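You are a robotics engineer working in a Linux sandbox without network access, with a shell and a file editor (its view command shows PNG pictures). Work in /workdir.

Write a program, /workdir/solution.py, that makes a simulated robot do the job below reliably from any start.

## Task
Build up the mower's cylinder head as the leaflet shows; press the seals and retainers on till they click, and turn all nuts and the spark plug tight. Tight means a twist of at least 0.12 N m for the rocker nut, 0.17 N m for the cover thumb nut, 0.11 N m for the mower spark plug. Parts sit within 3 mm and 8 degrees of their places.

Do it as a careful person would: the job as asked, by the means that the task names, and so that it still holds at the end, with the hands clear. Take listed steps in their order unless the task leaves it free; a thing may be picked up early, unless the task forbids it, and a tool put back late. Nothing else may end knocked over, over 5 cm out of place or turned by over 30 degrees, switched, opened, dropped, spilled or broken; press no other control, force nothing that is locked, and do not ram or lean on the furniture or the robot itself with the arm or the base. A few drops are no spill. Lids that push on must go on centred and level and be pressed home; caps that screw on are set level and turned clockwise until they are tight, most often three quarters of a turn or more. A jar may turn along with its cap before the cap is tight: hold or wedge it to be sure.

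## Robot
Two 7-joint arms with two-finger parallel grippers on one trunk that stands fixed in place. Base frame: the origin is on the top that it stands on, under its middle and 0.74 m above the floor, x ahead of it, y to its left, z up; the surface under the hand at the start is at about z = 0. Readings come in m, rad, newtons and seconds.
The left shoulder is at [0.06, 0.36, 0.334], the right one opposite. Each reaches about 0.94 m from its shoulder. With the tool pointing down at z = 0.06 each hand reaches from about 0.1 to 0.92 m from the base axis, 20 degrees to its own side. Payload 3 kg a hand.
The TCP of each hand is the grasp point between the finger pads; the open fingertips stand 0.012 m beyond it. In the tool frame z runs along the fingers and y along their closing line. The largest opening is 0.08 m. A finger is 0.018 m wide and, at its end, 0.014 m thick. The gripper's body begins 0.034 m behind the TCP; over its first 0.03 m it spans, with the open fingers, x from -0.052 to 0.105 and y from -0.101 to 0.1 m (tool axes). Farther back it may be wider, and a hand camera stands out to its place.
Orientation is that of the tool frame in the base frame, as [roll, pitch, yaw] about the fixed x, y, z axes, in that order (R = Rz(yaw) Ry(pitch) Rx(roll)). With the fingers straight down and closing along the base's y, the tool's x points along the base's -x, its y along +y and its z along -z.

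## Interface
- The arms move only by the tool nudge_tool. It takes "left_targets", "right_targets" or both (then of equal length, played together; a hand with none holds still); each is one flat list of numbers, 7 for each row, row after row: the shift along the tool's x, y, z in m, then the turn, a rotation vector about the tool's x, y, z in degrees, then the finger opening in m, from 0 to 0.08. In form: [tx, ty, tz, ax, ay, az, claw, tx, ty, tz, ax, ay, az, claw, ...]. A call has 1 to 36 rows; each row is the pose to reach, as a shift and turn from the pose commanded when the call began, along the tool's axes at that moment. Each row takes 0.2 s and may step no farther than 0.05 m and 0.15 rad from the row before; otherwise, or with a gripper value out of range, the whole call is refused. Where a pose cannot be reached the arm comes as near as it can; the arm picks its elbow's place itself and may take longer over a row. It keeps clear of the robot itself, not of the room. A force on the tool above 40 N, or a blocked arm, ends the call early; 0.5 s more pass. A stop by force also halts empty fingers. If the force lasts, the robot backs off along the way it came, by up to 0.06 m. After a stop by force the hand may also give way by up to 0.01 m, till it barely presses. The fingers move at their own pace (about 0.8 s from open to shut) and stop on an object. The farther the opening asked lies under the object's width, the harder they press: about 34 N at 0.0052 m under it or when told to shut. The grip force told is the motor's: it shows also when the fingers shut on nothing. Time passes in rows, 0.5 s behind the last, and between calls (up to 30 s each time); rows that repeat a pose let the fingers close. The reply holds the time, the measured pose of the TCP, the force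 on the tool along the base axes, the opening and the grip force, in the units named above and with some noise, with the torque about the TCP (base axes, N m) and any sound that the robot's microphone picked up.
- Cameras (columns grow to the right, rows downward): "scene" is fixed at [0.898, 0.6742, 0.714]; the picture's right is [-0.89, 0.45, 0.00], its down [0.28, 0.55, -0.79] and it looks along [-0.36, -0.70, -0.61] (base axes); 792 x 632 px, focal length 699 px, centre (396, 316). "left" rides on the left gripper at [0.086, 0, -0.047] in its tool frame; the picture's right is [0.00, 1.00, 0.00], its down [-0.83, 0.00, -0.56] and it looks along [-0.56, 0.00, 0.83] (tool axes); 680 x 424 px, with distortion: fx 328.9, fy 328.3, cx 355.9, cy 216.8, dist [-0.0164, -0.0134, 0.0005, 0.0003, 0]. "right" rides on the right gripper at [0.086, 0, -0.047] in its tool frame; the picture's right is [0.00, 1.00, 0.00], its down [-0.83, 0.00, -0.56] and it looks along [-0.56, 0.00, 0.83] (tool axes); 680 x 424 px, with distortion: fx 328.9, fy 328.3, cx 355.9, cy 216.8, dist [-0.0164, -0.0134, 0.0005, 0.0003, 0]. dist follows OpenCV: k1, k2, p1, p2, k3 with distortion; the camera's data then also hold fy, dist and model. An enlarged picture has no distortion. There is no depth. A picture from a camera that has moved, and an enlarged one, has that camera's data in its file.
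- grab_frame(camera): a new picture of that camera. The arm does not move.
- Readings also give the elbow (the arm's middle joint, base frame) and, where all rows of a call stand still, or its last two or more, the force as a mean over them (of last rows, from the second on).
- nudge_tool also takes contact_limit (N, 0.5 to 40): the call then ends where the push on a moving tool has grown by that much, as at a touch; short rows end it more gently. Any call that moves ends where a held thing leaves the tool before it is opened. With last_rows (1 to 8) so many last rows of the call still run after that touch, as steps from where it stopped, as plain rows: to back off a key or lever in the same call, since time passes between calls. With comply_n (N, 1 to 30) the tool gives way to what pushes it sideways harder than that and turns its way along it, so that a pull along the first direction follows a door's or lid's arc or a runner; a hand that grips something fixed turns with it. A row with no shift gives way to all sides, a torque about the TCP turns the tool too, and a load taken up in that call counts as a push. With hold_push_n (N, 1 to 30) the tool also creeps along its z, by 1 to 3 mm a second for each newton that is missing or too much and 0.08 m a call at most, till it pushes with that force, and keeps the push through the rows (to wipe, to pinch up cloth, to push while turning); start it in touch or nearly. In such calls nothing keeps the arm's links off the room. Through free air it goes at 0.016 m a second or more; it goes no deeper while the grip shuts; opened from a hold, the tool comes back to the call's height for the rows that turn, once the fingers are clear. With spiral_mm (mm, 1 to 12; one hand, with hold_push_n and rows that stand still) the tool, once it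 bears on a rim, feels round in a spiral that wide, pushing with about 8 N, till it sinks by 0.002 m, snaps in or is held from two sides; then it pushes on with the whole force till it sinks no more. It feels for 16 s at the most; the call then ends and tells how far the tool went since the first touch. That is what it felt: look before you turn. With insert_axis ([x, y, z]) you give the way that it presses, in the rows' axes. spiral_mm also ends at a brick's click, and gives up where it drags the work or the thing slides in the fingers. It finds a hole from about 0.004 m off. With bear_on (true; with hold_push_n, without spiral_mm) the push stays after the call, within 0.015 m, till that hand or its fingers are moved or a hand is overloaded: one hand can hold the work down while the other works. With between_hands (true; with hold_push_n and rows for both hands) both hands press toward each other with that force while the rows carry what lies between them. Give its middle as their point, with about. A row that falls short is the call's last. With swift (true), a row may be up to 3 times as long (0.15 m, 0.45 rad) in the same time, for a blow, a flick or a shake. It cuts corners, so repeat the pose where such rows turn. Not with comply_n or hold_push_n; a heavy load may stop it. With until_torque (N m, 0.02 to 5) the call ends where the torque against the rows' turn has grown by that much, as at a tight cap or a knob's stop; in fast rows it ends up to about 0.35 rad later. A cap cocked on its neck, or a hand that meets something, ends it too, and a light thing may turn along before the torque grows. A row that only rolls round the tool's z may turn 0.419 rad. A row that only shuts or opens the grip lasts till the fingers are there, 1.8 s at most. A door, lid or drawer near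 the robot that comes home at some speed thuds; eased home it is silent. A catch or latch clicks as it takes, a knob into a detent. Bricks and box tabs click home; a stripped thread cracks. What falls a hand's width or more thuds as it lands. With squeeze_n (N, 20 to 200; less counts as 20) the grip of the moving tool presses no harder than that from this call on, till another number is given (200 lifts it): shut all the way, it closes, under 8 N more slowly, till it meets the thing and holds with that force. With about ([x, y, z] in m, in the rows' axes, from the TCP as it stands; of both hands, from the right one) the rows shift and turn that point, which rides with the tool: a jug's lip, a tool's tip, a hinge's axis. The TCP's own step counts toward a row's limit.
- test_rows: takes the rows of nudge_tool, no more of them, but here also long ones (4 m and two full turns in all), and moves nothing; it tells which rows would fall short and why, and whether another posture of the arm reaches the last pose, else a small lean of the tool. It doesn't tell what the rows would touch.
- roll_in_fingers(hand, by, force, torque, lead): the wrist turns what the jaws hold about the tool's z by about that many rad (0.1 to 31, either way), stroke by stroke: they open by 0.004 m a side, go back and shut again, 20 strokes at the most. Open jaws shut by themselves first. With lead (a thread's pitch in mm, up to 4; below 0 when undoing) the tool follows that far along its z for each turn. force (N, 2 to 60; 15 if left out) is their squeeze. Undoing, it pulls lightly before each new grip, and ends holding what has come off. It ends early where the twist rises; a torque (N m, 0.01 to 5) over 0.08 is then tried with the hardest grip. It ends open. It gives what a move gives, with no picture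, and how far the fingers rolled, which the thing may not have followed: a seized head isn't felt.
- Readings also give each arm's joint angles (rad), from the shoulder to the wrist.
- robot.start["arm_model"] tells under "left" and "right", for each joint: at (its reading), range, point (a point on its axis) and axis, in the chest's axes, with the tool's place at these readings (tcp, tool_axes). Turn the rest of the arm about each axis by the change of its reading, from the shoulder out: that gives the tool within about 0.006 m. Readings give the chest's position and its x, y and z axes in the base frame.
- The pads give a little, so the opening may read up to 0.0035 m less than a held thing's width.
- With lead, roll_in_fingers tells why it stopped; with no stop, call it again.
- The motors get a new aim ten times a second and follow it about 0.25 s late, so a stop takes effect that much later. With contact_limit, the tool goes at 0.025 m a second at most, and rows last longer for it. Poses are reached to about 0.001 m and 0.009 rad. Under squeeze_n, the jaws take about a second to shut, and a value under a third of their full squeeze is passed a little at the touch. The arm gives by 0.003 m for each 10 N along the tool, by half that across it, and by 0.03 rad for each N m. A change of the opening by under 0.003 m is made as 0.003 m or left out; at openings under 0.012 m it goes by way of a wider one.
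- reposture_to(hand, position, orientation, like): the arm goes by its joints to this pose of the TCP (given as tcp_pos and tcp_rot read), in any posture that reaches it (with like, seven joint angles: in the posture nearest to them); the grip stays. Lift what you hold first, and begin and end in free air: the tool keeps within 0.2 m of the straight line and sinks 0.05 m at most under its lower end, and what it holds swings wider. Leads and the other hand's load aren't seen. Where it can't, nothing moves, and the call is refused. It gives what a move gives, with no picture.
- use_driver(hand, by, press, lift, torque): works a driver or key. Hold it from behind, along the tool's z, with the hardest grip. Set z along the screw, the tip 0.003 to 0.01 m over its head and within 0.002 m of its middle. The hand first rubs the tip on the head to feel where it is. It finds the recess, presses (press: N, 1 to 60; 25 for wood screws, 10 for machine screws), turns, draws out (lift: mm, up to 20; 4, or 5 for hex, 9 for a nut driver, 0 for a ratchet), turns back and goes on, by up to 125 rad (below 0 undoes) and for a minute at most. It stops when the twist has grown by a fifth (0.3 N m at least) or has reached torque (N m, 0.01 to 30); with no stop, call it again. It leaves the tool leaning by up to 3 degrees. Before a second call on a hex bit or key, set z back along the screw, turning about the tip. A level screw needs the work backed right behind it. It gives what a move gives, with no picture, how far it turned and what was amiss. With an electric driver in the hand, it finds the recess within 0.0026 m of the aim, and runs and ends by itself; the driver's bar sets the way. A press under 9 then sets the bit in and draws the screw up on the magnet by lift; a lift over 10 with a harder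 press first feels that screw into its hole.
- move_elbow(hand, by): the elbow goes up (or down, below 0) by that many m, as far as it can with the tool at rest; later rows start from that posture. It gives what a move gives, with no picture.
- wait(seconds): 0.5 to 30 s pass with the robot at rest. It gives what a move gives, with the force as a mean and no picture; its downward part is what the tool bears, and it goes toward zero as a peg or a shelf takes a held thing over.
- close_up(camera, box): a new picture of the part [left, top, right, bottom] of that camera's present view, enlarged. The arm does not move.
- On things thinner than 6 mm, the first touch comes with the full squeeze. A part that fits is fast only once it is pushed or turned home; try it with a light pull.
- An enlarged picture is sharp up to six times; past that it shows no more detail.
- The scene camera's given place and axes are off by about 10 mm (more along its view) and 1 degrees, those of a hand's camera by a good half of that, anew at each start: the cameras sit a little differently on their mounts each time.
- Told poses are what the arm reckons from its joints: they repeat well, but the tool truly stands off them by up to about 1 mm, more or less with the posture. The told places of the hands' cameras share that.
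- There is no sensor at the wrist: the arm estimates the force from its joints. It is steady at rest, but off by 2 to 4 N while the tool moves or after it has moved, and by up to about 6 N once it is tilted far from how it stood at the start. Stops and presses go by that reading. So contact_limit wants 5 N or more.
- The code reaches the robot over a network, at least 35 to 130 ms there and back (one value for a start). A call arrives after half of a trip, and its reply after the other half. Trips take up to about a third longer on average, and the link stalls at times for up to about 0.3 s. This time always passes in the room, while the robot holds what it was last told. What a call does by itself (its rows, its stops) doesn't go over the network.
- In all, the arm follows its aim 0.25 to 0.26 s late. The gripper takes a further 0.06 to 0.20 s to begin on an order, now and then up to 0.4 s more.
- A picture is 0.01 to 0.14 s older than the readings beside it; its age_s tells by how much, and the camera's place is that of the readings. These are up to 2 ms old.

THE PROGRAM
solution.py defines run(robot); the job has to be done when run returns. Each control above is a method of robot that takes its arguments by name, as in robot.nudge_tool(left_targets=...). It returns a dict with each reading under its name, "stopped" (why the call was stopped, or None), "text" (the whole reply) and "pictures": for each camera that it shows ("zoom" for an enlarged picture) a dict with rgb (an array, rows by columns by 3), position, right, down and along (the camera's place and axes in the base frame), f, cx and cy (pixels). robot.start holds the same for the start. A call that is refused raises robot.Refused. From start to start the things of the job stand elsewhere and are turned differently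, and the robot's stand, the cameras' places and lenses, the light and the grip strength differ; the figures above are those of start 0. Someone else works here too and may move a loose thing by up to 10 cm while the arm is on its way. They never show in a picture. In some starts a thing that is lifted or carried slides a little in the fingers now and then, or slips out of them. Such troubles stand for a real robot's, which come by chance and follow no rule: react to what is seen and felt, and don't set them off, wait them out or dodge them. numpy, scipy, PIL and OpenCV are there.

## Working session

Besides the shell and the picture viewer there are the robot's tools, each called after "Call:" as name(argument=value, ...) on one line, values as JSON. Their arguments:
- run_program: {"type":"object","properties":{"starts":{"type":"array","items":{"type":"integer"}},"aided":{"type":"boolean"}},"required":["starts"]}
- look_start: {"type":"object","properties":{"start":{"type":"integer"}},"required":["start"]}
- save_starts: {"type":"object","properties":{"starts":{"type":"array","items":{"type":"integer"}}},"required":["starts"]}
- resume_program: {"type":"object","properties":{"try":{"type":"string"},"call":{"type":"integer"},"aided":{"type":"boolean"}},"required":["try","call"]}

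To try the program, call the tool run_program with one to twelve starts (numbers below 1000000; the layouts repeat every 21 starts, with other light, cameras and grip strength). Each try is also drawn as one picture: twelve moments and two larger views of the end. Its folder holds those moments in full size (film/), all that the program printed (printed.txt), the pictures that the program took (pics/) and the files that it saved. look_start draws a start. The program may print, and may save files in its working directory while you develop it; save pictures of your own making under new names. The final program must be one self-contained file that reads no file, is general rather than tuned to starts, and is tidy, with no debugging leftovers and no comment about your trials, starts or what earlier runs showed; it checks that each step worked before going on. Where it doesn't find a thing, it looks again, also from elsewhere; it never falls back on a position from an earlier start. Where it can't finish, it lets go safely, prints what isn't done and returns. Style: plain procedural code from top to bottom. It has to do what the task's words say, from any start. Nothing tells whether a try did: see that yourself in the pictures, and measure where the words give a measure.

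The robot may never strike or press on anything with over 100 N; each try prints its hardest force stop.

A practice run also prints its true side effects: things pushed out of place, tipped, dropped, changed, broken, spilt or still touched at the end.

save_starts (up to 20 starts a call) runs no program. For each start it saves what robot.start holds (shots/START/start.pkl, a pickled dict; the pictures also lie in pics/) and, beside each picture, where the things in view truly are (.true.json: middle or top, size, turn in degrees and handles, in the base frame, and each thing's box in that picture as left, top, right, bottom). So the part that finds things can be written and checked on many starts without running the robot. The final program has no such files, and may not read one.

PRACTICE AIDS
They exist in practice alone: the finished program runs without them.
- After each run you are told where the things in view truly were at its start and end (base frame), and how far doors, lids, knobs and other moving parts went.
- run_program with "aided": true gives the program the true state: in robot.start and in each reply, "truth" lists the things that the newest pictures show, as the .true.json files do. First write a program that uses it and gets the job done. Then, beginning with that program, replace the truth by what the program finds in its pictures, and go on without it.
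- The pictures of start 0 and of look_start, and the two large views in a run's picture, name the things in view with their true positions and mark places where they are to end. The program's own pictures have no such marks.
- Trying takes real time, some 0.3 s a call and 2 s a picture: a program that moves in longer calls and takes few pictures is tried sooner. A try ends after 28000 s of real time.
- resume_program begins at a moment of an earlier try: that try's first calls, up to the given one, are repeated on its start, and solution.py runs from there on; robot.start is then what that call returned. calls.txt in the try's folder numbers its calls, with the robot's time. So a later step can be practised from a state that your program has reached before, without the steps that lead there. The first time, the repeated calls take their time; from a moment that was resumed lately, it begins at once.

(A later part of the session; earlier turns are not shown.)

```bash
cd /workdir; cat src/c_vision*
```

```text
# ---------------------------------------------------------------- pictures and outlines

def camera_pose(shot):
    frame = np.eye(4)
    frame[:3, :3] = Rotation.from_matrix(np.array([shot['right'], shot['down'], shot['along']]).T).as_matrix()
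    frame[:3, 3] = np.multiply(shot['position'], 1000)
    return frame


def eye_of(shot):
    return shot['tool'] @ state['mount'][shot['hand']]


def project(shot, points, eye=None):
    seen = apply(inv(eye_of(shot) if eye is None else eye), points)
    x, y = seen[..., 0] / np.maximum(seen[..., 2], 1), seen[..., 1] / np.maximum(seen[..., 2], 1)
    k1, k2, p1, p2, k3 = shot.get('dist', np.zeros(5))
    r = np.minimum(x * x + y * y, 2)
    gain = 1 + r * (k1 + r * (k2 + r * k3))
    x, y = x * gain + 2 * p1 * x * y + p2 * (r + 2 * x * x), y * gain + p1 * (r + 2 * y * y) + 2 * p2 * x * y
    return np.stack([shot['f'] * x + shot['cx'], shot.get('fy', shot['f']) * y + shot['cy']], -1) - 0.5


def picture(hand, points=None):
    """A picture from a hand's camera, enlarged so that the points fill it if there are any."""
    if points is None:
        shot = act('grab_frame', camera=hand)['pictures'][hand]
    else:
        lens = dict(state['lens'][hand], hand=hand, tool=tcp(hand))
        size = np.array(lens['rgb'].shape[1::-1], float)
        seen = np.clip(project(lens, points), 0, size)
        half = size / 2 * np.clip(((seen.max(0) - seen.min(0)) / size).max(), 1 / 6, 1)
        middle = np.clip((seen.max(0) + seen.min(0)) / 2, half, size - half)
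        corners = np.clip([middle - half, middle + half], 0, size)
        shot = act('close_up', camera=hand, box=corners.ravel().tolist())['pictures']['zoom']
    shot = dict(shot, hand=hand, wide=points is None, opening=width(hand),
                tool=camera_pose(shot) @ inv(state['told mount'][hand]))
    shot['call'] = state['robot'].n  #dev
    shot['smooth'] = cv2.GaussianBlur(shot['rgb'].astype(np.float32), (0, 0), 1.0)
    return shot


def around(kind, frame, margin):
    """The corners of a box round a thing."""
    pieces = solids(SHAPES[kind])
    points = np.vstack([piece['points'] for piece in pieces])
    low = [*points.min(0), min(piece['bottom'] for piece in pieces)]
    high = [*points.max(0), max(piece['top'] for piece in pieces)]
    ends = zip(np.subtract(low, margin), np.add(high, margin))
    return apply(frame, np.stack(np.meshgrid(*ends), -1).reshape(-1, 3))


def outline(shot, kind, frame, others=()):
    """The edges of a thing that a picture should show: points, directions and weights in its frame."""
    eye = place_of(eye_of(shot))
    local = apply(inv(frame), eye)
    found = []
    for piece in SHAPES[kind]:
        points, normals, edges = piece['points'], piece['normals'], piece['edges']
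        facing = ((local[:2] - points) * normals).sum(1)
        near = facing > 0
        along = at_height(normals[:, ::-1] * [-1, 1], 0)
        length = norm(np.roll(points, 1, 0) - np.roll(points, -1, 0), axis=1) / 2
        above = local[2] > piece['top']
        if edges in ('hole', 'pit'):
            rim = np.where(near[:, None], at_height(points, piece['top']),
                           at_height(piece['far_points'], piece['far_top']))
            face_on = (local[2] - piece['top']) / norm(local) * (1 if edges == 'hole' else -1)
            found.append((rim, along, 2 * length * (face_on > 0.15), at_height(points, piece['top'])))
            continue
        if frame[2, 2] < 0.3 and edges != 'none' and kind != 'plate':
            edges = 'outline'
        top, bottom = piece['top'] - piece['bevel'], piece['bottom']
        if edges in ('outline', 'top'):
            shown = (near != above) | (above and edges == 'top' and not piece['bevel'])
            found.append((at_height(points, top), along, length * shown, at_height(points, piece['top'])))
        if edges == 'outline':
            rim = at_height(points, bottom)
            found.append((rim, along, length * (near != (local[2] < bottom)), rim))
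        if edges in ('outline', 'sides') and top - bottom > 4:
            count = int((top - bottom) // 2)
            for i in np.flatnonzero(near != np.roll(near, 1)):
                graze = points[i if abs(facing[i]) < abs(facing[i - 1]) else i - 1]
                wall = at_height(np.tile(graze, (count, 1)), np.linspace(bottom + 1, top - 1, count))
                slant = norm(local[:2] - graze) / norm(local - wall[0])
                found.append((wall, np.tile([0, 0, 1], (count, 1)), np.full(count, 2 * slant), wall))
    points, along, weights, tests = (np.concatenate(column) for column in zip(*found))
    keep = weights > 0
    points, along, weights, tests = points[keep], along[keep], weights[keep], apply(frame, tests[keep])
    pixels = project(shot, apply(frame, points))
    keep = (pixels > 4).all(1) & (pixels < np.array(shot['rgb'].shape[1::-1]) - 5).all(1)
    blockers = [(SHAPES[kind], frame), (fingers(shot['opening']), shot['tool'])]
    for shape, where in blockers + [(SHAPES[thing['kind']], thing['pose']) for thing in others]:
        keep[keep] = ~hidden(tests[keep], eye, shape, where)
    return points[keep], along[keep], weights[keep]


def drawn(shot, frame, points, along):
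    """Where outline points lie in a picture, and the normals of the outline there."""
    pixels = project(shot, apply(frame, points))
    tangent = project(shot, apply(frame, points + 0.1 * along)) - pixels
    return pixels, tangent[:, ::-1] * [1, -1] / (norm(tangent, axis=1, keepdims=True) + 1e-9)


def edge_field(shot):
    """For each pixel the doubled direction of its edge, as a complex number no longer than one."""
    if 'field' not in shot:
        slope = sum(cv2.Sobel(shot['smooth'], cv2.CV_32F, *axis) * unit for axis, unit in (((1, 0), 1), ((0, 1), 1j))) / 8
        power = (np.abs(slope) ** 2).sum(2)
        shot['grain'] = float(np.sqrt(np.median(power)))
        shot['field'] = ((slope ** 2).sum(2) / (power + np.sqrt(power) * 5 + (2 * shot['grain'] + 0.7) ** 2)).astype(np.complex64)
    return shot['field']


def edge_scores(shot, pixels, normals, weights, span):
    """How well an outline lies on edges, for each shift in the picture up to span."""
    span = int(span)
    field = np.pad(edge_field(shot), span)
    score = np.zeros((2 * span + 1,) * 2, np.float32)
    wanted = (normals[:, 0] - 1j * normals[:, 1]) ** 2 * weights / (weights.sum() + 1e-9)
    for (u, v), direction in zip(pixels.round().astype(int), wanted.astype(np.complex64)):
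        score += (field[v:v + 2 * span + 1, u:u + 2 * span + 1] * direction).real
    return cv2.GaussianBlur(score, (0, 0), 0.8)


def peak(scores):
    """The best shift in a table of scores, and its score."""
    v, u = np.unravel_index(scores.argmax(), scores.shape)
    return np.array([u, v]) - len(scores) // 2, scores[v, u]


def nearest_edges(shot, pixels, normals, reach):
    """The distance along each normal to the edge that suits best, and how far that can be trusted."""
    edge_field(shot)
    steps = np.arange(-reach - 2, reach + 2.01, 0.5)
    profile = 0
    for aside in (-1.5, 0, 1.5):
        spots = ((pixels + aside * normals[:, ::-1] * [-1, 1])[:, None] + steps[:, None] * normals[:, None])
        profile = profile + cv2.remap(shot['smooth'], spots.astype(np.float32), None, cv2.INTER_LINEAR,
                                      borderMode=cv2.BORDER_REPLICATE) / 3
    slope, steps = norm(profile[:, 4:] - profile[:, :-4], axis=2) / 2, steps[2:-2]
    crest = np.pad((slope[:, 1:-1] >= slope[:, :-2]) & (slope[:, 1:-1] > slope[:, 2:]), ((0, 0), (1, 1)))
    best = np.clip((slope * crest * np.exp(-0.5 * (steps / reach) ** 2)).argmax(1), 1, len(steps) - 2)
    rows = np.arange(len(best))
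    before, top, after = (slope[rows, best + k] for k in (-1, 0, 1))
    offsets = steps[best] + 0.25 * np.clip((before - after) / np.minimum(before - 2 * top + after, -1e-6), -1, 1)
    return offsets, np.clip(top / (shot['grain'] + 0.5) - 1, 0, 1) * crest[rows, best]


def pixel_scale(shot, frame):
    """Pixels for each mm at a pose."""
    return shot['f'] / max(apply(inv(eye_of(shot)), place_of(frame))[2], 30)


def shifted(shot, frame, shift):
    """A pose moved on the level by as much as a shift in a picture."""
    pixels = project(shot, place_of(frame) + np.eye(3) * [1, 1, 0])
    return pose(*np.linalg.solve((pixels[:2] - pixels[2]).T, shift)) @ frame


def middle_of(kind, frame):
    """Level axes through the middle of a thing, with x along its own."""
    return pose(*around(kind, frame, 0).mean(0), np.degrees(np.arctan2(frame[1, 0], frame[0, 0])))


def fit(shots, kind, guess, spread, search=0, pivot=None, others=(), mount_spread=(0,) * 6):
    """Lays a thing's outline on the edges in the pictures. Gives its pose and the share that is matched.

    spread is the doubt about the guess along and about the axes of pivot, search the distance
    within which the outline is first looked for. With mount_spread the camera is fitted as well.
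    """
    hand = shots[0]['hand']
    pivot = guess if pivot is None else pivot
    body, mount = inv(pivot) @ guess, state['mount'][hand]
    spread = np.array([*spread, *mount_spread], float)
    free = np.flatnonzero(spread)
    change = np.zeros(12)
    frame, match = guess, 0.0
    for round_number, reach in enumerate((8, 6, 4, 3, 2.5, 2.5)):
        slopes, misses, trusts, matched, total = [], [], [], 0, 0
        for shot in shots:
            points, along, weights = outline(shot, kind, frame, others)
            if len(points) < 6:
                continue
            pixels, normals = drawn(shot, frame, points, along)
            shift = np.zeros(2)
            if search and round_number == 0:
                span = min(search * pixel_scale(shot, frame), 110) + 2
                shift = peak(edge_scores(shot, pixels, normals, weights, span))[0]
            offsets, trust = nearest_edges(shot, pixels + shift, normals, reach)
            columns = []
            for index in free:
                probe = change + 0.01 * (np.arange(12) == index)
                moved = project(shot, apply(pivot @ small(probe) @ body, points), shot['tool'] @ mount @ small(probe[6:]))
                columns.append(((moved - pixels) * normals).sum(1) / 0.01 * spread[index])
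            slopes.append(np.stack(columns, 1))
            misses.append(offsets + normals @ shift)
            trusts.append(trust * weights * 30 / weights.sum())
            aligned = (edge_field(shot)[tuple(pixels.round().astype(int)[:, ::-1].T)]
                       * (normals[:, 0] - 1j * normals[:, 1]) ** 2).real > 0.08
            matched += (weights * aligned * (trust > 0) * (np.abs(offsets) < 2)).sum()
            total += weights.sum()
        if not slopes:
            return guess, 0.0
        slopes, misses, trusts = np.vstack(slopes), np.concatenate(misses), np.concatenate(trusts)
        step = np.zeros(len(free))
        widest = max(reach / 2, np.abs(misses).mean())
        for softness in np.geomspace(widest, max(0.7, reach / 6), 8):
            weighted = slopes.T * trusts / (1 + ((misses - slopes @ step) / softness) ** 2)
            step = np.linalg.solve(weighted @ slopes + np.eye(len(free)), weighted @ misses - change[free] / spread[free])
        change[free] += step * spread[free]
        frame, match = pivot @ small(change) @ body, matched / total
        state['mount'][hand] = mount @ small(change[6:])
    return frame, match


def best_yaw(shot, kind, frame, turns, search):
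    """The pose among some turns about the vertical whose outline lies best on edges."""
    scores = []
    for turn in turns:
        turned = pose(*place_of(frame), turn) @ pose(*-place_of(frame)) @ frame
        points, along, weights = outline(shot, kind, turned)
        score = edge_scores(shot, *drawn(shot, turned, points, along), weights, search * pixel_scale(shot, frame)).max()
        scores.append((score, turn, turned))
    return max(scores, key=lambda entry: entry[:2])[2]
```

```bash
cd /workdir; cat src/d_survey* src/e_fallen*
```

```text
# ---------------------------------------------------------------- finding things

# How things look from above: colour, the height of their foot over the table, the turns to try.
LOOKS = {
    'head': ('grey', DECK, range(-40, 41, 5)),
    'cover': ('neutral', 0, range(-90, 90, 10)),
    'gasket': ('warm', 16, range(-90, 90, 10)),
    'rack': ('warm', 0, range(-90, 90, 10)),
    'plate': ('warm', 0, range(-90, 90, 15)),
    'rocker': ('red', 0, range(-180, 180, 15)),
    'spring': ('blue', 0, [0]),
    'retainer': ('warm', 0, [0]),
    'thumb nut': ('neutral', 0, [0]),
    'rocker nut': ('neutral', 0, [0]),
    'seal': ('green', 0, [0]),
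}
ROUND = ('spring', 'retainer', 'thumb nut', 'rocker nut', 'seal')
SOCKETS = [('pushrod', -49.5, 8), ('pushrod', -8.7, 8), ('plug', 44.3, 26)]  # along the rack, and foot height


def begin(robot):
    state.clear()
    state.update(robot.start, robot=robot, things=[], fitted=[], fixed=[], head={}, sockets=set(SOCKETS),
                 homes={}, fallen=set(), lost=None, load=None, clicked=False, table_tint={})
    state['lens'] = {hand: robot.start['pictures'][hand] for hand in HANDS}
    state['opening'] = {hand: min(80, width(hand)) for hand in HANDS}
    state['told mount'] = {hand: inv(tcp(hand)) @ camera_pose(state['lens'][hand]) for hand in HANDS}
    state['mount'] = dict(state['told mount'])


def aim(hand, target, distance, yaw, tilt):
    """The tool pose from which the camera looks at a point."""
    turned = tool(yaw=yaw, tilt=tilt)
    return pose(*(target - apply(turned @ state['mount'][hand], [0, 0, distance]))) @ turned


def look_down(hand, x, y, height, tilt=28):
    """Brings the camera over a spot, or as near to it as the arm reaches."""
    turned = tool(tilt=tilt)
    goal = pose(*([x, y, height] - place_of(turned @ state['mount'][hand]))) @ turned
    outward = (place_of(goal) - shoulder(hand))[:2]
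    for _ in range(40):
        if stretch(hand, goal) > 660 or not reachable(hand, goal):
            goal = pose(*((-10 if stretch(hand, goal) > 500 else 10) * outward / norm(outward))) @ goal
    travel(hand, goal, 80, height=min(230, goal[2, 3]))
    raise_elbow(hand)


def table_height(hand):
    return state['head'][hand][2, 3] - DECK if hand in state['head'] else 0.0


def tints(shot):
    """Red against green, green against blue and brightness of each pixel, less those of the table."""
    red, green, blue = np.moveaxis(np.log(shot['smooth'] + 4), 2, 0)
    tint = np.dstack([red - green, green - blue, (red + green + blue) / 3])
    if shot['wide']:
        pixels = project(shot, np.mgrid[330:680:6, -480:480:6, 0:1].reshape(3, -1).T).round().astype(int)
        pixels = pixels[(pixels >= 0).all(1) & (pixels < tint.shape[1::-1]).all(1)]
        if len(pixels) > 300:
            state['table_tint'][shot['hand']] = np.median(tint[pixels[:, 1], pixels[:, 0]], 0)
    return tint - state['table_tint'][shot['hand']].astype(np.float32)


def colour_of(kind):
    return LOOKS[kind][0] if kind in LOOKS else 'neutral'


def coloured(shot, colour):
    """How surely each pixel is of a colour, from 0 to 1."""
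    if colour in shot:
        return shot[colour]
    tint = shot['tint'] = shot['tint'] if 'tint' in shot else tints(shot)
    hue, spread, least, most = {'blue': (-127, 30, 0.4, 9), 'green': (160, 30, 0.25, 9), 'red': (0, 25, 0.3, 9),
                                'warm': (78, 30, 0.15, 9)}.get(colour, (-135, 35, 0.09, 0.4))
    strength = np.hypot(tint[..., 0], tint[..., 1])
    sure = np.abs(wrap(np.degrees(np.arctan2(tint[..., 1], tint[..., 0])) - hue)) < spread
    if colour == 'grey':
        sure &= tint[..., 2] > -0.2
    shot[colour] = (sure * (strength < most) * np.clip(2 * strength / least - 1.5, 0, 1)).astype(np.float32)
    return shot[colour]


def stencil(kind, turn, cell):
    """A filter that answers to a thing's upper face in its colour with another colour round it."""
    points = apply(pose(yaw=turn), at_height(SHAPES[kind][0]['points'], 0))[:, :2] / cell
    half = int(np.abs(points).max() + 9 / cell) + 2
    face = np.zeros((2 * half + 1,) * 2, np.uint8)
    cv2.fillConvexPoly(face, ((points[:, ::-1] + half) * 16).round().astype(np.int32), 1, shift=4)
    away = cv2.distanceTransform(1 - face, cv2.DIST_L2, 3) * cell
    band = (away > 2.5) & (away < 8)
    return (face / face.sum() - band / band.sum()).astype(np.float32)


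def candidates(shot, kind, reach):
    """Poses under the camera at which a picture has a patch like the thing, the best first."""
    colour, foot, turns = LOOKS[kind]
    foot += table_height(shot['hand'])
    face = SHAPES[kind][0]
    size = np.abs(face['points']).max()
    cell = 1.0 if size < 20 else 2.0 if size < 50 else 3.0
    steps = np.arange(-reach - size, reach + size, cell)
    xs, ys = place_of(eye_of(shot))[:2, None] + steps
    height = foot + (face['top'] if face['top'] - face['bottom'] < 20 else 0.7 * face['top'])
    spots = np.stack(np.meshgrid(xs, ys, [height], indexing='ij'), -1)[:, :, 0]
    patch = cv2.remap(coloured(shot, colour), project(shot, spots).astype(np.float32), None, cv2.INTER_LINEAR)
    answers = np.array([cv2.filter2D(patch, -1, stencil(kind, turn, cell)) for turn in turns])
    score, found = answers.max(0), []
    while score.max() > 0.3 and len(found) < 12:
        i, j = np.unravel_index(score.argmax(), score.shape)
        if np.hypot(steps[i], steps[j]) < reach:
            found.append(pose(xs[i], ys[j], foot, turns[answers[:, i, j].argmax()]))
        cv2.circle(score, (int(j), int(i)), int(1.2 * size / cell), 0, -1)
    return found


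def silhouette(shot, pieces, frame):
    mask = np.zeros(shot['rgb'].shape[:2], np.uint8)
    for piece in pieces:
        rims = np.vstack([at_height(piece['points'], piece[z]) for z in ('top', 'bottom')])
        pixels = np.clip(project(shot, apply(frame, rims)), -2000, 2000)
        cv2.fillConvexPoly(mask, cv2.convexHull((pixels * 16).astype(np.int32)), 1, shift=4)
    return mask


def colour_scores(shot, colours, kind, frame, span, pieces=None):
    """How well colours fill a thing, or its first pieces, and stay out of a band round it, for each shift."""
    span = int(span)
    body = silhouette(shot, solids(SHAPES[kind])[:pieces], frame)
    away = cv2.distanceTransform(1 - silhouette(shot, solids(SHAPES[kind]), frame), cv2.DIST_L2, 3)
    band = np.abs(away / pixel_scale(shot, frame) - 4) < 3
    if not body.any() or not band.any():
        return np.zeros((2 * span + 1,) * 2)
    u, v, wide, high = cv2.boundingRect(band.astype(np.uint8) | body)
    kernel = (body / body.sum() - band / band.sum()).astype(np.float32)[v:v + high, u:u + wide]
    mask = np.pad(np.max([coloured(shot, colour) for colour in colours], 0), span)
    return cv2.matchTemplate(mask[v:v + high + 2 * span, u:u + wide + 2 * span], kernel, cv2.TM_CCORR)


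def centre_on_colour(shot, kind, frame, search):
    shift, likeness = peak(colour_scores(shot, [colour_of(kind)], kind, frame, search * pixel_scale(shot, frame), 1))
    return shifted(shot, frame, shift), likeness


def in_view(shot, frame, things, itself=None):
    """Whether a picture has a free view of a small thing at a pose."""
    points = apply(frame, at_height(box(-9, 9, -9, 9), 14))
    pixels, eye = project(shot, points), place_of(eye_of(shot))
    blockers = [(fingers(shot['opening']), shot['tool'])] + [(SHAPES[t['kind']], t['pose']) for t in things if t is not itself]
    return ((pixels > 12).all() and (pixels < np.array(shot['rgb'].shape[1::-1]) - 12).all()
            and not any(hidden(points, eye, shape, where).sum() > 1 for shape, where in blockers))


def fixtures(hand):
    """The head with what is fitted to it, and the other things that stay where they are."""
    head = state['head'][hand]
    return ([dict(kind='head', pose=head)] + state['fixed']
            + [dict(kind=kind, pose=head @ seat) for kind, seat in state['fitted']])


def obstacles(hand, *apart):
    return [thing for thing in fixtures(hand) + state['things'] if not any(thing is other for other in apart)]


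def distance(one, other):
    return norm(place_of(one['pose'])[:2] - place_of(other['pose'])[:2])


def room(frame, things):
    """How far the middle of a thing's foot is from other things."""
    return clearance(place_of(frame)[None] + [0, 0, 2], things)


def recognise(shot, kind, guess, others):
    """The thing that a picture from above shows near a guess, with a measure of how sure that is."""
    turns = range(-12, 13, 4) if len(LOOKS[kind][2]) > 1 else [0]
    frame, likeness = max((centre_on_colour(shot, kind, guess @ pose(yaw=turn), 18) for turn in turns),
                          key=lambda entry: entry[1])
    frame, match = fit([shot], kind, frame, (1.5, 1.5, 0, 0, 0, 3 * (len(turns) > 1)), others=others)
    if kind == 'rack':
        plug = pose(0, *SOCKETS[-1][1:])
        frame = max((frame, frame @ pose(yaw=180)), key=lambda rack: np.sum(
            (1 - coloured(shot, 'warm')) * silhouette(shot, SHAPES['plug'][:1], rack @ plug)))
    return dict(kind=kind, pose=frame, sure=likeness * match)


def belongings(thing):
    """What goes with a thing: the rack's load and the gasket's board."""
    if thing['kind'] == 'rack':
        return [dict(kind=socket[0], pose=thing['pose'] @ pose(0, *socket[1:]), socket=socket)
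                for socket in sorted(state['sockets'])]
    if thing['kind'] == 'gasket':
        return [dict(kind='board', pose=raised(thing['pose'], -LOOKS['gasket'][1]))]
    return []


def scan(shots):
    """Renews the list of standing things wherever the pictures look down on the table."""
    fixed = fixtures(shots[0]['hand'])
    things, pool = [thing for thing in state['things'] if thing.get('stray')], []
    for thing in (thing for thing in state['things'] if thing['kind'] in LOOKS and not thing.get('stray')):
        views = [shot for shot in shots if in_view(shot, thing['pose'], fixed + state['things'], thing)]
        faces = [coloured(shot, LOOKS[thing['kind']][0])[silhouette(shot, SHAPES[thing['kind']][:1], thing['pose']) > 0]
                 for shot in views]
        if not views or max(face.mean() for face in faces) > 0.3:
            pool.append(dict(thing, sure=min(thing['sure'], 0.5)))
    for kinds in (('cover', 'gasket', 'rack'), ('plate', 'rocker'), ROUND):
        known = fixed + things
        rivals = [thing for thing in pool if thing['kind'] in kinds]
        for shot in shots:
            for kind in (kind for kind in kinds if kind in state['wanted'] or kind == 'rack'):
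                for guess in candidates(shot, kind, 0.62 * eye_of(shot)[2, 3]):
                    if guess[0, 3] < 720 and in_view(shot, guess, known) and room(guess, known) > 0:
                        rivals.append(recognise(shot, kind, guess, known))
        for thing in sorted(rivals, key=lambda rival: -rival['sure']):
            if thing['sure'] > 0.33 and room(thing['pose'], fixed + things) > 5:
                things += [thing] + belongings(thing)
    state['things'] = things
    note('scan', ' '.join('%s(%.0f,%.0f)' % (t['kind'], *t['pose'][:2, 3]) for t in things))  #dev


def find_head():
    """Looks down from high up until the head is seen. Gives its pose and that picture."""
    for x, y in ((430, 0), (480, 150), (480, -100)):
        look_down('left', x, y, 500, 32)
        shot = picture('left')
        fits = [fit([shot], 'head', guess, (8, 8, 0, 0, 0, 4), 8) for guess in candidates(shot, 'head', 260)[:2]]
        head, match = max(fits, key=lambda entry: entry[1], default=(None, 0))
        note('head', match)  #dev
        if match > 0.5:
            return head, shot
    raise Trouble('the cylinder head is not to be seen')


def calibrate(hand, head):
    """Views the head from all round, to learn where it is for this arm and how the camera sits."""
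    marks = apply(head, np.vstack([at_height(HEXAGON, 0) * 1.25, [(110, 0, -25)], at_height(box(-30, 0, -30, 30), 50)]))
    shots = []
    for reach, yaw, tilt in ((260, 0, 34), (185, 0, 0), (190, 45, 10), (185, -50, 3), (230, -100, 20), (185, -150, 5)):
        travel(hand, aim(hand, place_of(head) + [10, 0, 0], reach, yaw * SIDE[hand], tilt), 80, height=200)
        act('wait', seconds=0.5)
        shots.append(picture(hand, marks))
    for search in (15, 3):
        head, match = fit(shots, 'head', head, (10, 10, 5, 0, 0, 3), search, mount_spread=(5, 5, 5, 0.7, 0.7, 0.7))
    note('calibrated', hand, head[:3, 3], yaw_of(head), match)  #dev
    if match < 0.6:
        state['mount'][hand] = state['told mount'][hand]
        return False
    state['head'][hand] = head
    return True


def find_leaflet(shot):
    """The leaflet stands behind the head, leaning back."""
    foot = state['head']['left'] @ pose(-120, 0, -DECK)
    foot[1, 3] = 0
    frame = best_yaw(shot, 'leaflet', foot @ pose(pitch=63), range(-16, 17, 2), 90)
    frame = fit([shot], 'leaflet', frame, (40, 40, 0, 0, 0, 0), 90, pivot=foot)[0]
    frame, match = fit([shot], 'leaflet', frame, (5, 5, 0, 0, 2, 2), pivot=pose(*place_of(frame), yaw_of(frame)))
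    note('leaflet', frame[:3, 3], yaw_of(frame), match)  #dev
    return dict(kind='leaflet', pose=frame)


def overview(hand, shift=0):
    """Pictures of one arm's half of the table."""
    use(hand)
    shots = []
    for x, y in ((380, 290), (540, 230)):
        look_down(hand, x + abs(shift) / 2, state['head'][hand][1, 3] + (y + shift) * SIDE[hand], 440)
        shots.append(picture(hand))
    return shots


def survey():
    """Measures the head with both arms and lists the things on the table."""
    use('left')
    head, first = find_head()
    shots = []
    for hand in ('right', 'left'):
        use(hand)
        if not any(calibrate(hand, head) for _ in range(2)):
            raise Trouble('the head could not be measured with the %s camera' % hand)
        shots += overview(hand)
    state['fixed'].append(find_leaflet(first))
    scan(shots)
# ---------------------------------------------------------------- parts that have fallen

# rolls: the turns about its x axis at which a part may come to rest. hold: the height on it at which
# it is taken to stand it up again. also: a second colour that it shows.
FALLS = {
    'seal': dict(rolls=(0, 90, 180), hold=6, also='neutral'),
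    'spring': dict(rolls=(0, 90), hold=19),
    'retainer': dict(rolls=(0, 90, 180), hold=7),
    'plate': dict(rolls=(0, 155), hold=1.4),
    'pushrod': dict(rolls=(90, 78), hold=80),
    'rocker': dict(rolls=(0, 90, -90, 180), hold=10.5),
    'rocker nut': dict(rolls=(0, 90, 180), hold=9),
    'gasket': dict(rolls=(0,)),
    'cover': dict(rolls=(0,)),
    'thumb nut': dict(rolls=(0, 85, 180), hold=26, also='warm'),
    'plug': dict(rolls=(90,), hold=50),
}
OTHER_END = {'spring': pose(z=30, roll=180), 'pushrod': pose(z=94, roll=180)}  # alike at both ends
TABLE = slab(box(-215, 275, -585, 585), 0.1, -1, 0, flat=True)  # measured from the head


def toppled(thing):
    return thing['pose'][2, 2] < 0.85


def colours_of(kind):
    return {colour_of(kind), FALLS[kind].get('also', colour_of(kind))}


def resting(kind, frame):
    """A part turned as in a pose, with its middle over the origin and its lowest point level with it."""
    points = apply(frame, skin(SHAPES[kind]))
    return pose(*-(points.min(0) + points.max(0))[:2] / 2, -points[:, 2].min()) @ frame


def bare_faces(shot, things):
    """For each pixel the height of the flat face that it should show, or nan at and near all else."""
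    pieces = [(piece, thing['pose']) for thing in things for piece in SHAPES[thing['kind']]]
    pieces.sort(key=lambda entry: entry[1][2, 3] + entry[0]['top'])
    heights = np.full(shot['rgb'].shape[:2], np.nan)
    border = np.ones((9, 9), np.uint8)
    for piece, frame in [(TABLE, raised(state['head'][shot['hand']], -DECK))] + pieces:
        face = dict(piece, bottom=piece['top'])
        heights[cv2.dilate(silhouette(shot, [face if 'bottom' not in piece else piece], frame), border) > 0] = np.nan
        if piece.get('flat'):
            heights[cv2.erode(silhouette(shot, [face], frame), border) > 0] = frame[2, 3] + piece['top']
    heights[cv2.dilate(silhouette(shot, fingers(shot['opening']), shot['tool']), border, iterations=3) > 0] = np.nan
    return heights


def strays(shot, kind, things):
    """Spots where a picture has something on a face that should be bare, each with its promise."""
    heights = bare_faces(shot, things)
    edges = (np.abs(edge_field(shot)) > 0.62) & ~np.isnan(heights)
    colour = cv2.dilate(coloured(shot, colour_of(kind)), np.ones((3, 3)))
    count, labels = cv2.connectedComponents(cv2.dilate(edges.astype(np.uint8), np.ones((5, 5))))
    lens = np.array([[shot['f'], 0, shot['cx']], [0, shot['fy'], shot['cy']], [0, 0, 1]])
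    eye, found = eye_of(shot), []
    for label in range(1, count):
        patch = edges & (labels == label)
        if patch.sum() > 20:
            pixel = np.argwhere(patch).mean(0)[None, None, ::-1] + 0.5
            ray = eye[:3, :3] @ [*cv2.undistortPoints(pixel, lens, np.array(shot['dist'])).ravel(), 1]
            floor = np.median(heights[patch])
            spot = place_of(eye) + ray * (floor + 7 - eye[2, 3]) / ray[2] - [0, 0, 7]
            found.append(((colour[patch].mean() + 0.2) * min(patch.sum(), 100), spot))
    return found


def attitudes(shot, kind, spot, search):
    """For each way that a part may lie, the poses near a spot that best suit a picture from above."""
    guesses = []
    for roll in FALLS[kind]['rolls']:
        lying = resting(kind, pose(roll=roll))
        step = 360 if kind in ROUND and roll % 180 == 0 else 4 if kind in ('pushrod', 'gasket', 'cover') else 10
        rated = []
        for yaw in range(0, 360, step):
            frame = pose(*spot, yaw) @ lying
            points, along, weights = outline(shot, kind, frame)
            span = search * pixel_scale(shot, frame)
            shift, score = peak(edge_scores(shot, *drawn(shot, frame, points, along), weights, span)
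                                + colour_scores(shot, colours_of(kind), kind, frame, span))
            rated.append((score, yaw, shifted(shot, frame, shift)))
        for _ in range(2):
            if rated:
                _, yaw, frame = max(rated, key=lambda entry: entry[:2])
                guesses.append(frame)
                rated = [entry for entry in rated if abs(wrap(entry[1] - yaw)) > 40]
    return guesses


def side_views(hand, spot):
    """Two tool poses from which the camera has a slanting view of a spot."""
    things, target, views = obstacles(hand), spot[None] + [0, 0, 8], []
    options = [aim(hand, spot, 330, yaw, 0) for yaw in range(-180, 180, 20)]
    for view in sorted(options, key=lambda view: abs(wrist_roll(hand, view))):
        eye = place_of(view @ state['mount'][hand])
        if (len(views) < 2 and reachable(hand, view) and clearance(apply(view, PALM), things) > 25
                and all(abs(wrap(yaw_of(view) - yaw_of(other))) > 70 for other in views)
                and not any(hidden(target, eye, SHAPES[t['kind']], t['pose'])[0] for t in fixtures(hand))):
            views.append(view)
    return views


def rate(shots, kind, guess, floor):
    """Fits one way that a part may lie. It scores by the length of edge and the colour that bear it out."""
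    leeway = 1 if kind in ROUND and abs(guess[2, 2]) > 0.9 else 6
    spread = (2, 2, 0.3 * leeway, leeway, leeway / 3, 6 * (leeway > 1))
    others = [thing for thing in obstacles(shots[0]['hand']) if thing['kind'] != kind]
    frame, match = fit(shots, kind, guess, spread, 2, middle_of(kind, guess), others)
    length = sum(outline(shot, kind, frame, others)[2].sum() for shot in shots)
    face = silhouette(shots[0], SHAPES[kind][:1], frame) > 0
    colour = (coloured(shots[0], colour_of(kind)) * face).sum() / (face.sum() + 1)
    afloat = apply(frame, skin(SHAPES[kind]))[:, 2].min() - floor
    merit = match + 0.5 * min(colour, 0.7) - 0.8 - 0.05 * np.clip(abs(afloat) - 1.2, 0, 3)
    note('  rate', angle_between(frame, pose()), match, colour, afloat, length, merit * length)  #dev
    return merit * length, dict(kind=kind, pose=raised(frame, max(0, -afloat)), shot=shots[0], spread=spread,
                                floor=floor, stray=True)


def examine(hand, kind, spot):
    """Finds out from three sides how a part lies at a spot. Gives it, or None if it is not there."""
    size = norm(skin(SHAPES[kind]) - skin(SHAPES[kind]).mean(0), axis=1).max()
    search = 10 + 0.4 * size
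    region = spot + np.vstack([at_height(box(-1, 1, -1, 1), z) for z in (0, 0.4)]) * (size + search)
    use(hand)
    look_down(hand, *spot[:2], 330)
    shots = [picture(hand, region)]
    guesses = attitudes(shots[0], kind, spot, search)
    for view in side_views(hand, spot):
        travel(hand, view, 80, view[2, 3])
        shots.append(picture(hand, region))
    for shot in shots: seen('examine', shot, kind, pose(*spot), 0, obstacles(hand), pose(*spot), [state['robot'].truth(kind, True)] if shot is shots[0] else '')  #dev
    rated = [rate(shots, kind, guess, spot[2]) for guess in guesses]
    score, best = max(rated, key=lambda entry: entry[0])
    note('examined', kind, score, place_of(middle_of(kind, best['pose'])), angle_between(best['pose'], pose()))  #dev
    return best if score > 0 else None


def search_for(kind, shots, known):
    """Examines what the pictures show besides the known things, until it proves to be a fallen part."""
    spots = [entry for shot in shots for entry in strays(shot, kind, fixtures(shot['hand']) + known)]
    for shot in shots: seen('search', shot, kind, pose(), 0, fixtures(shot['hand']) + known, pose(), len(spots))  #dev
    tried = []
    for _, spot in sorted(spots, key=lambda entry: -entry[0]):
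        if len(tried) < 4 and all(norm(spot - other) > 25 for other in tried):
            tried.append(spot)
            thing = examine(hand_at(spot), kind, spot)
            if thing:
                state['things'] = [other for other in state['things']
                                   if other['kind'] not in FALLS or distance(other, thing) > 12] + [thing]
                return True
    return False
```

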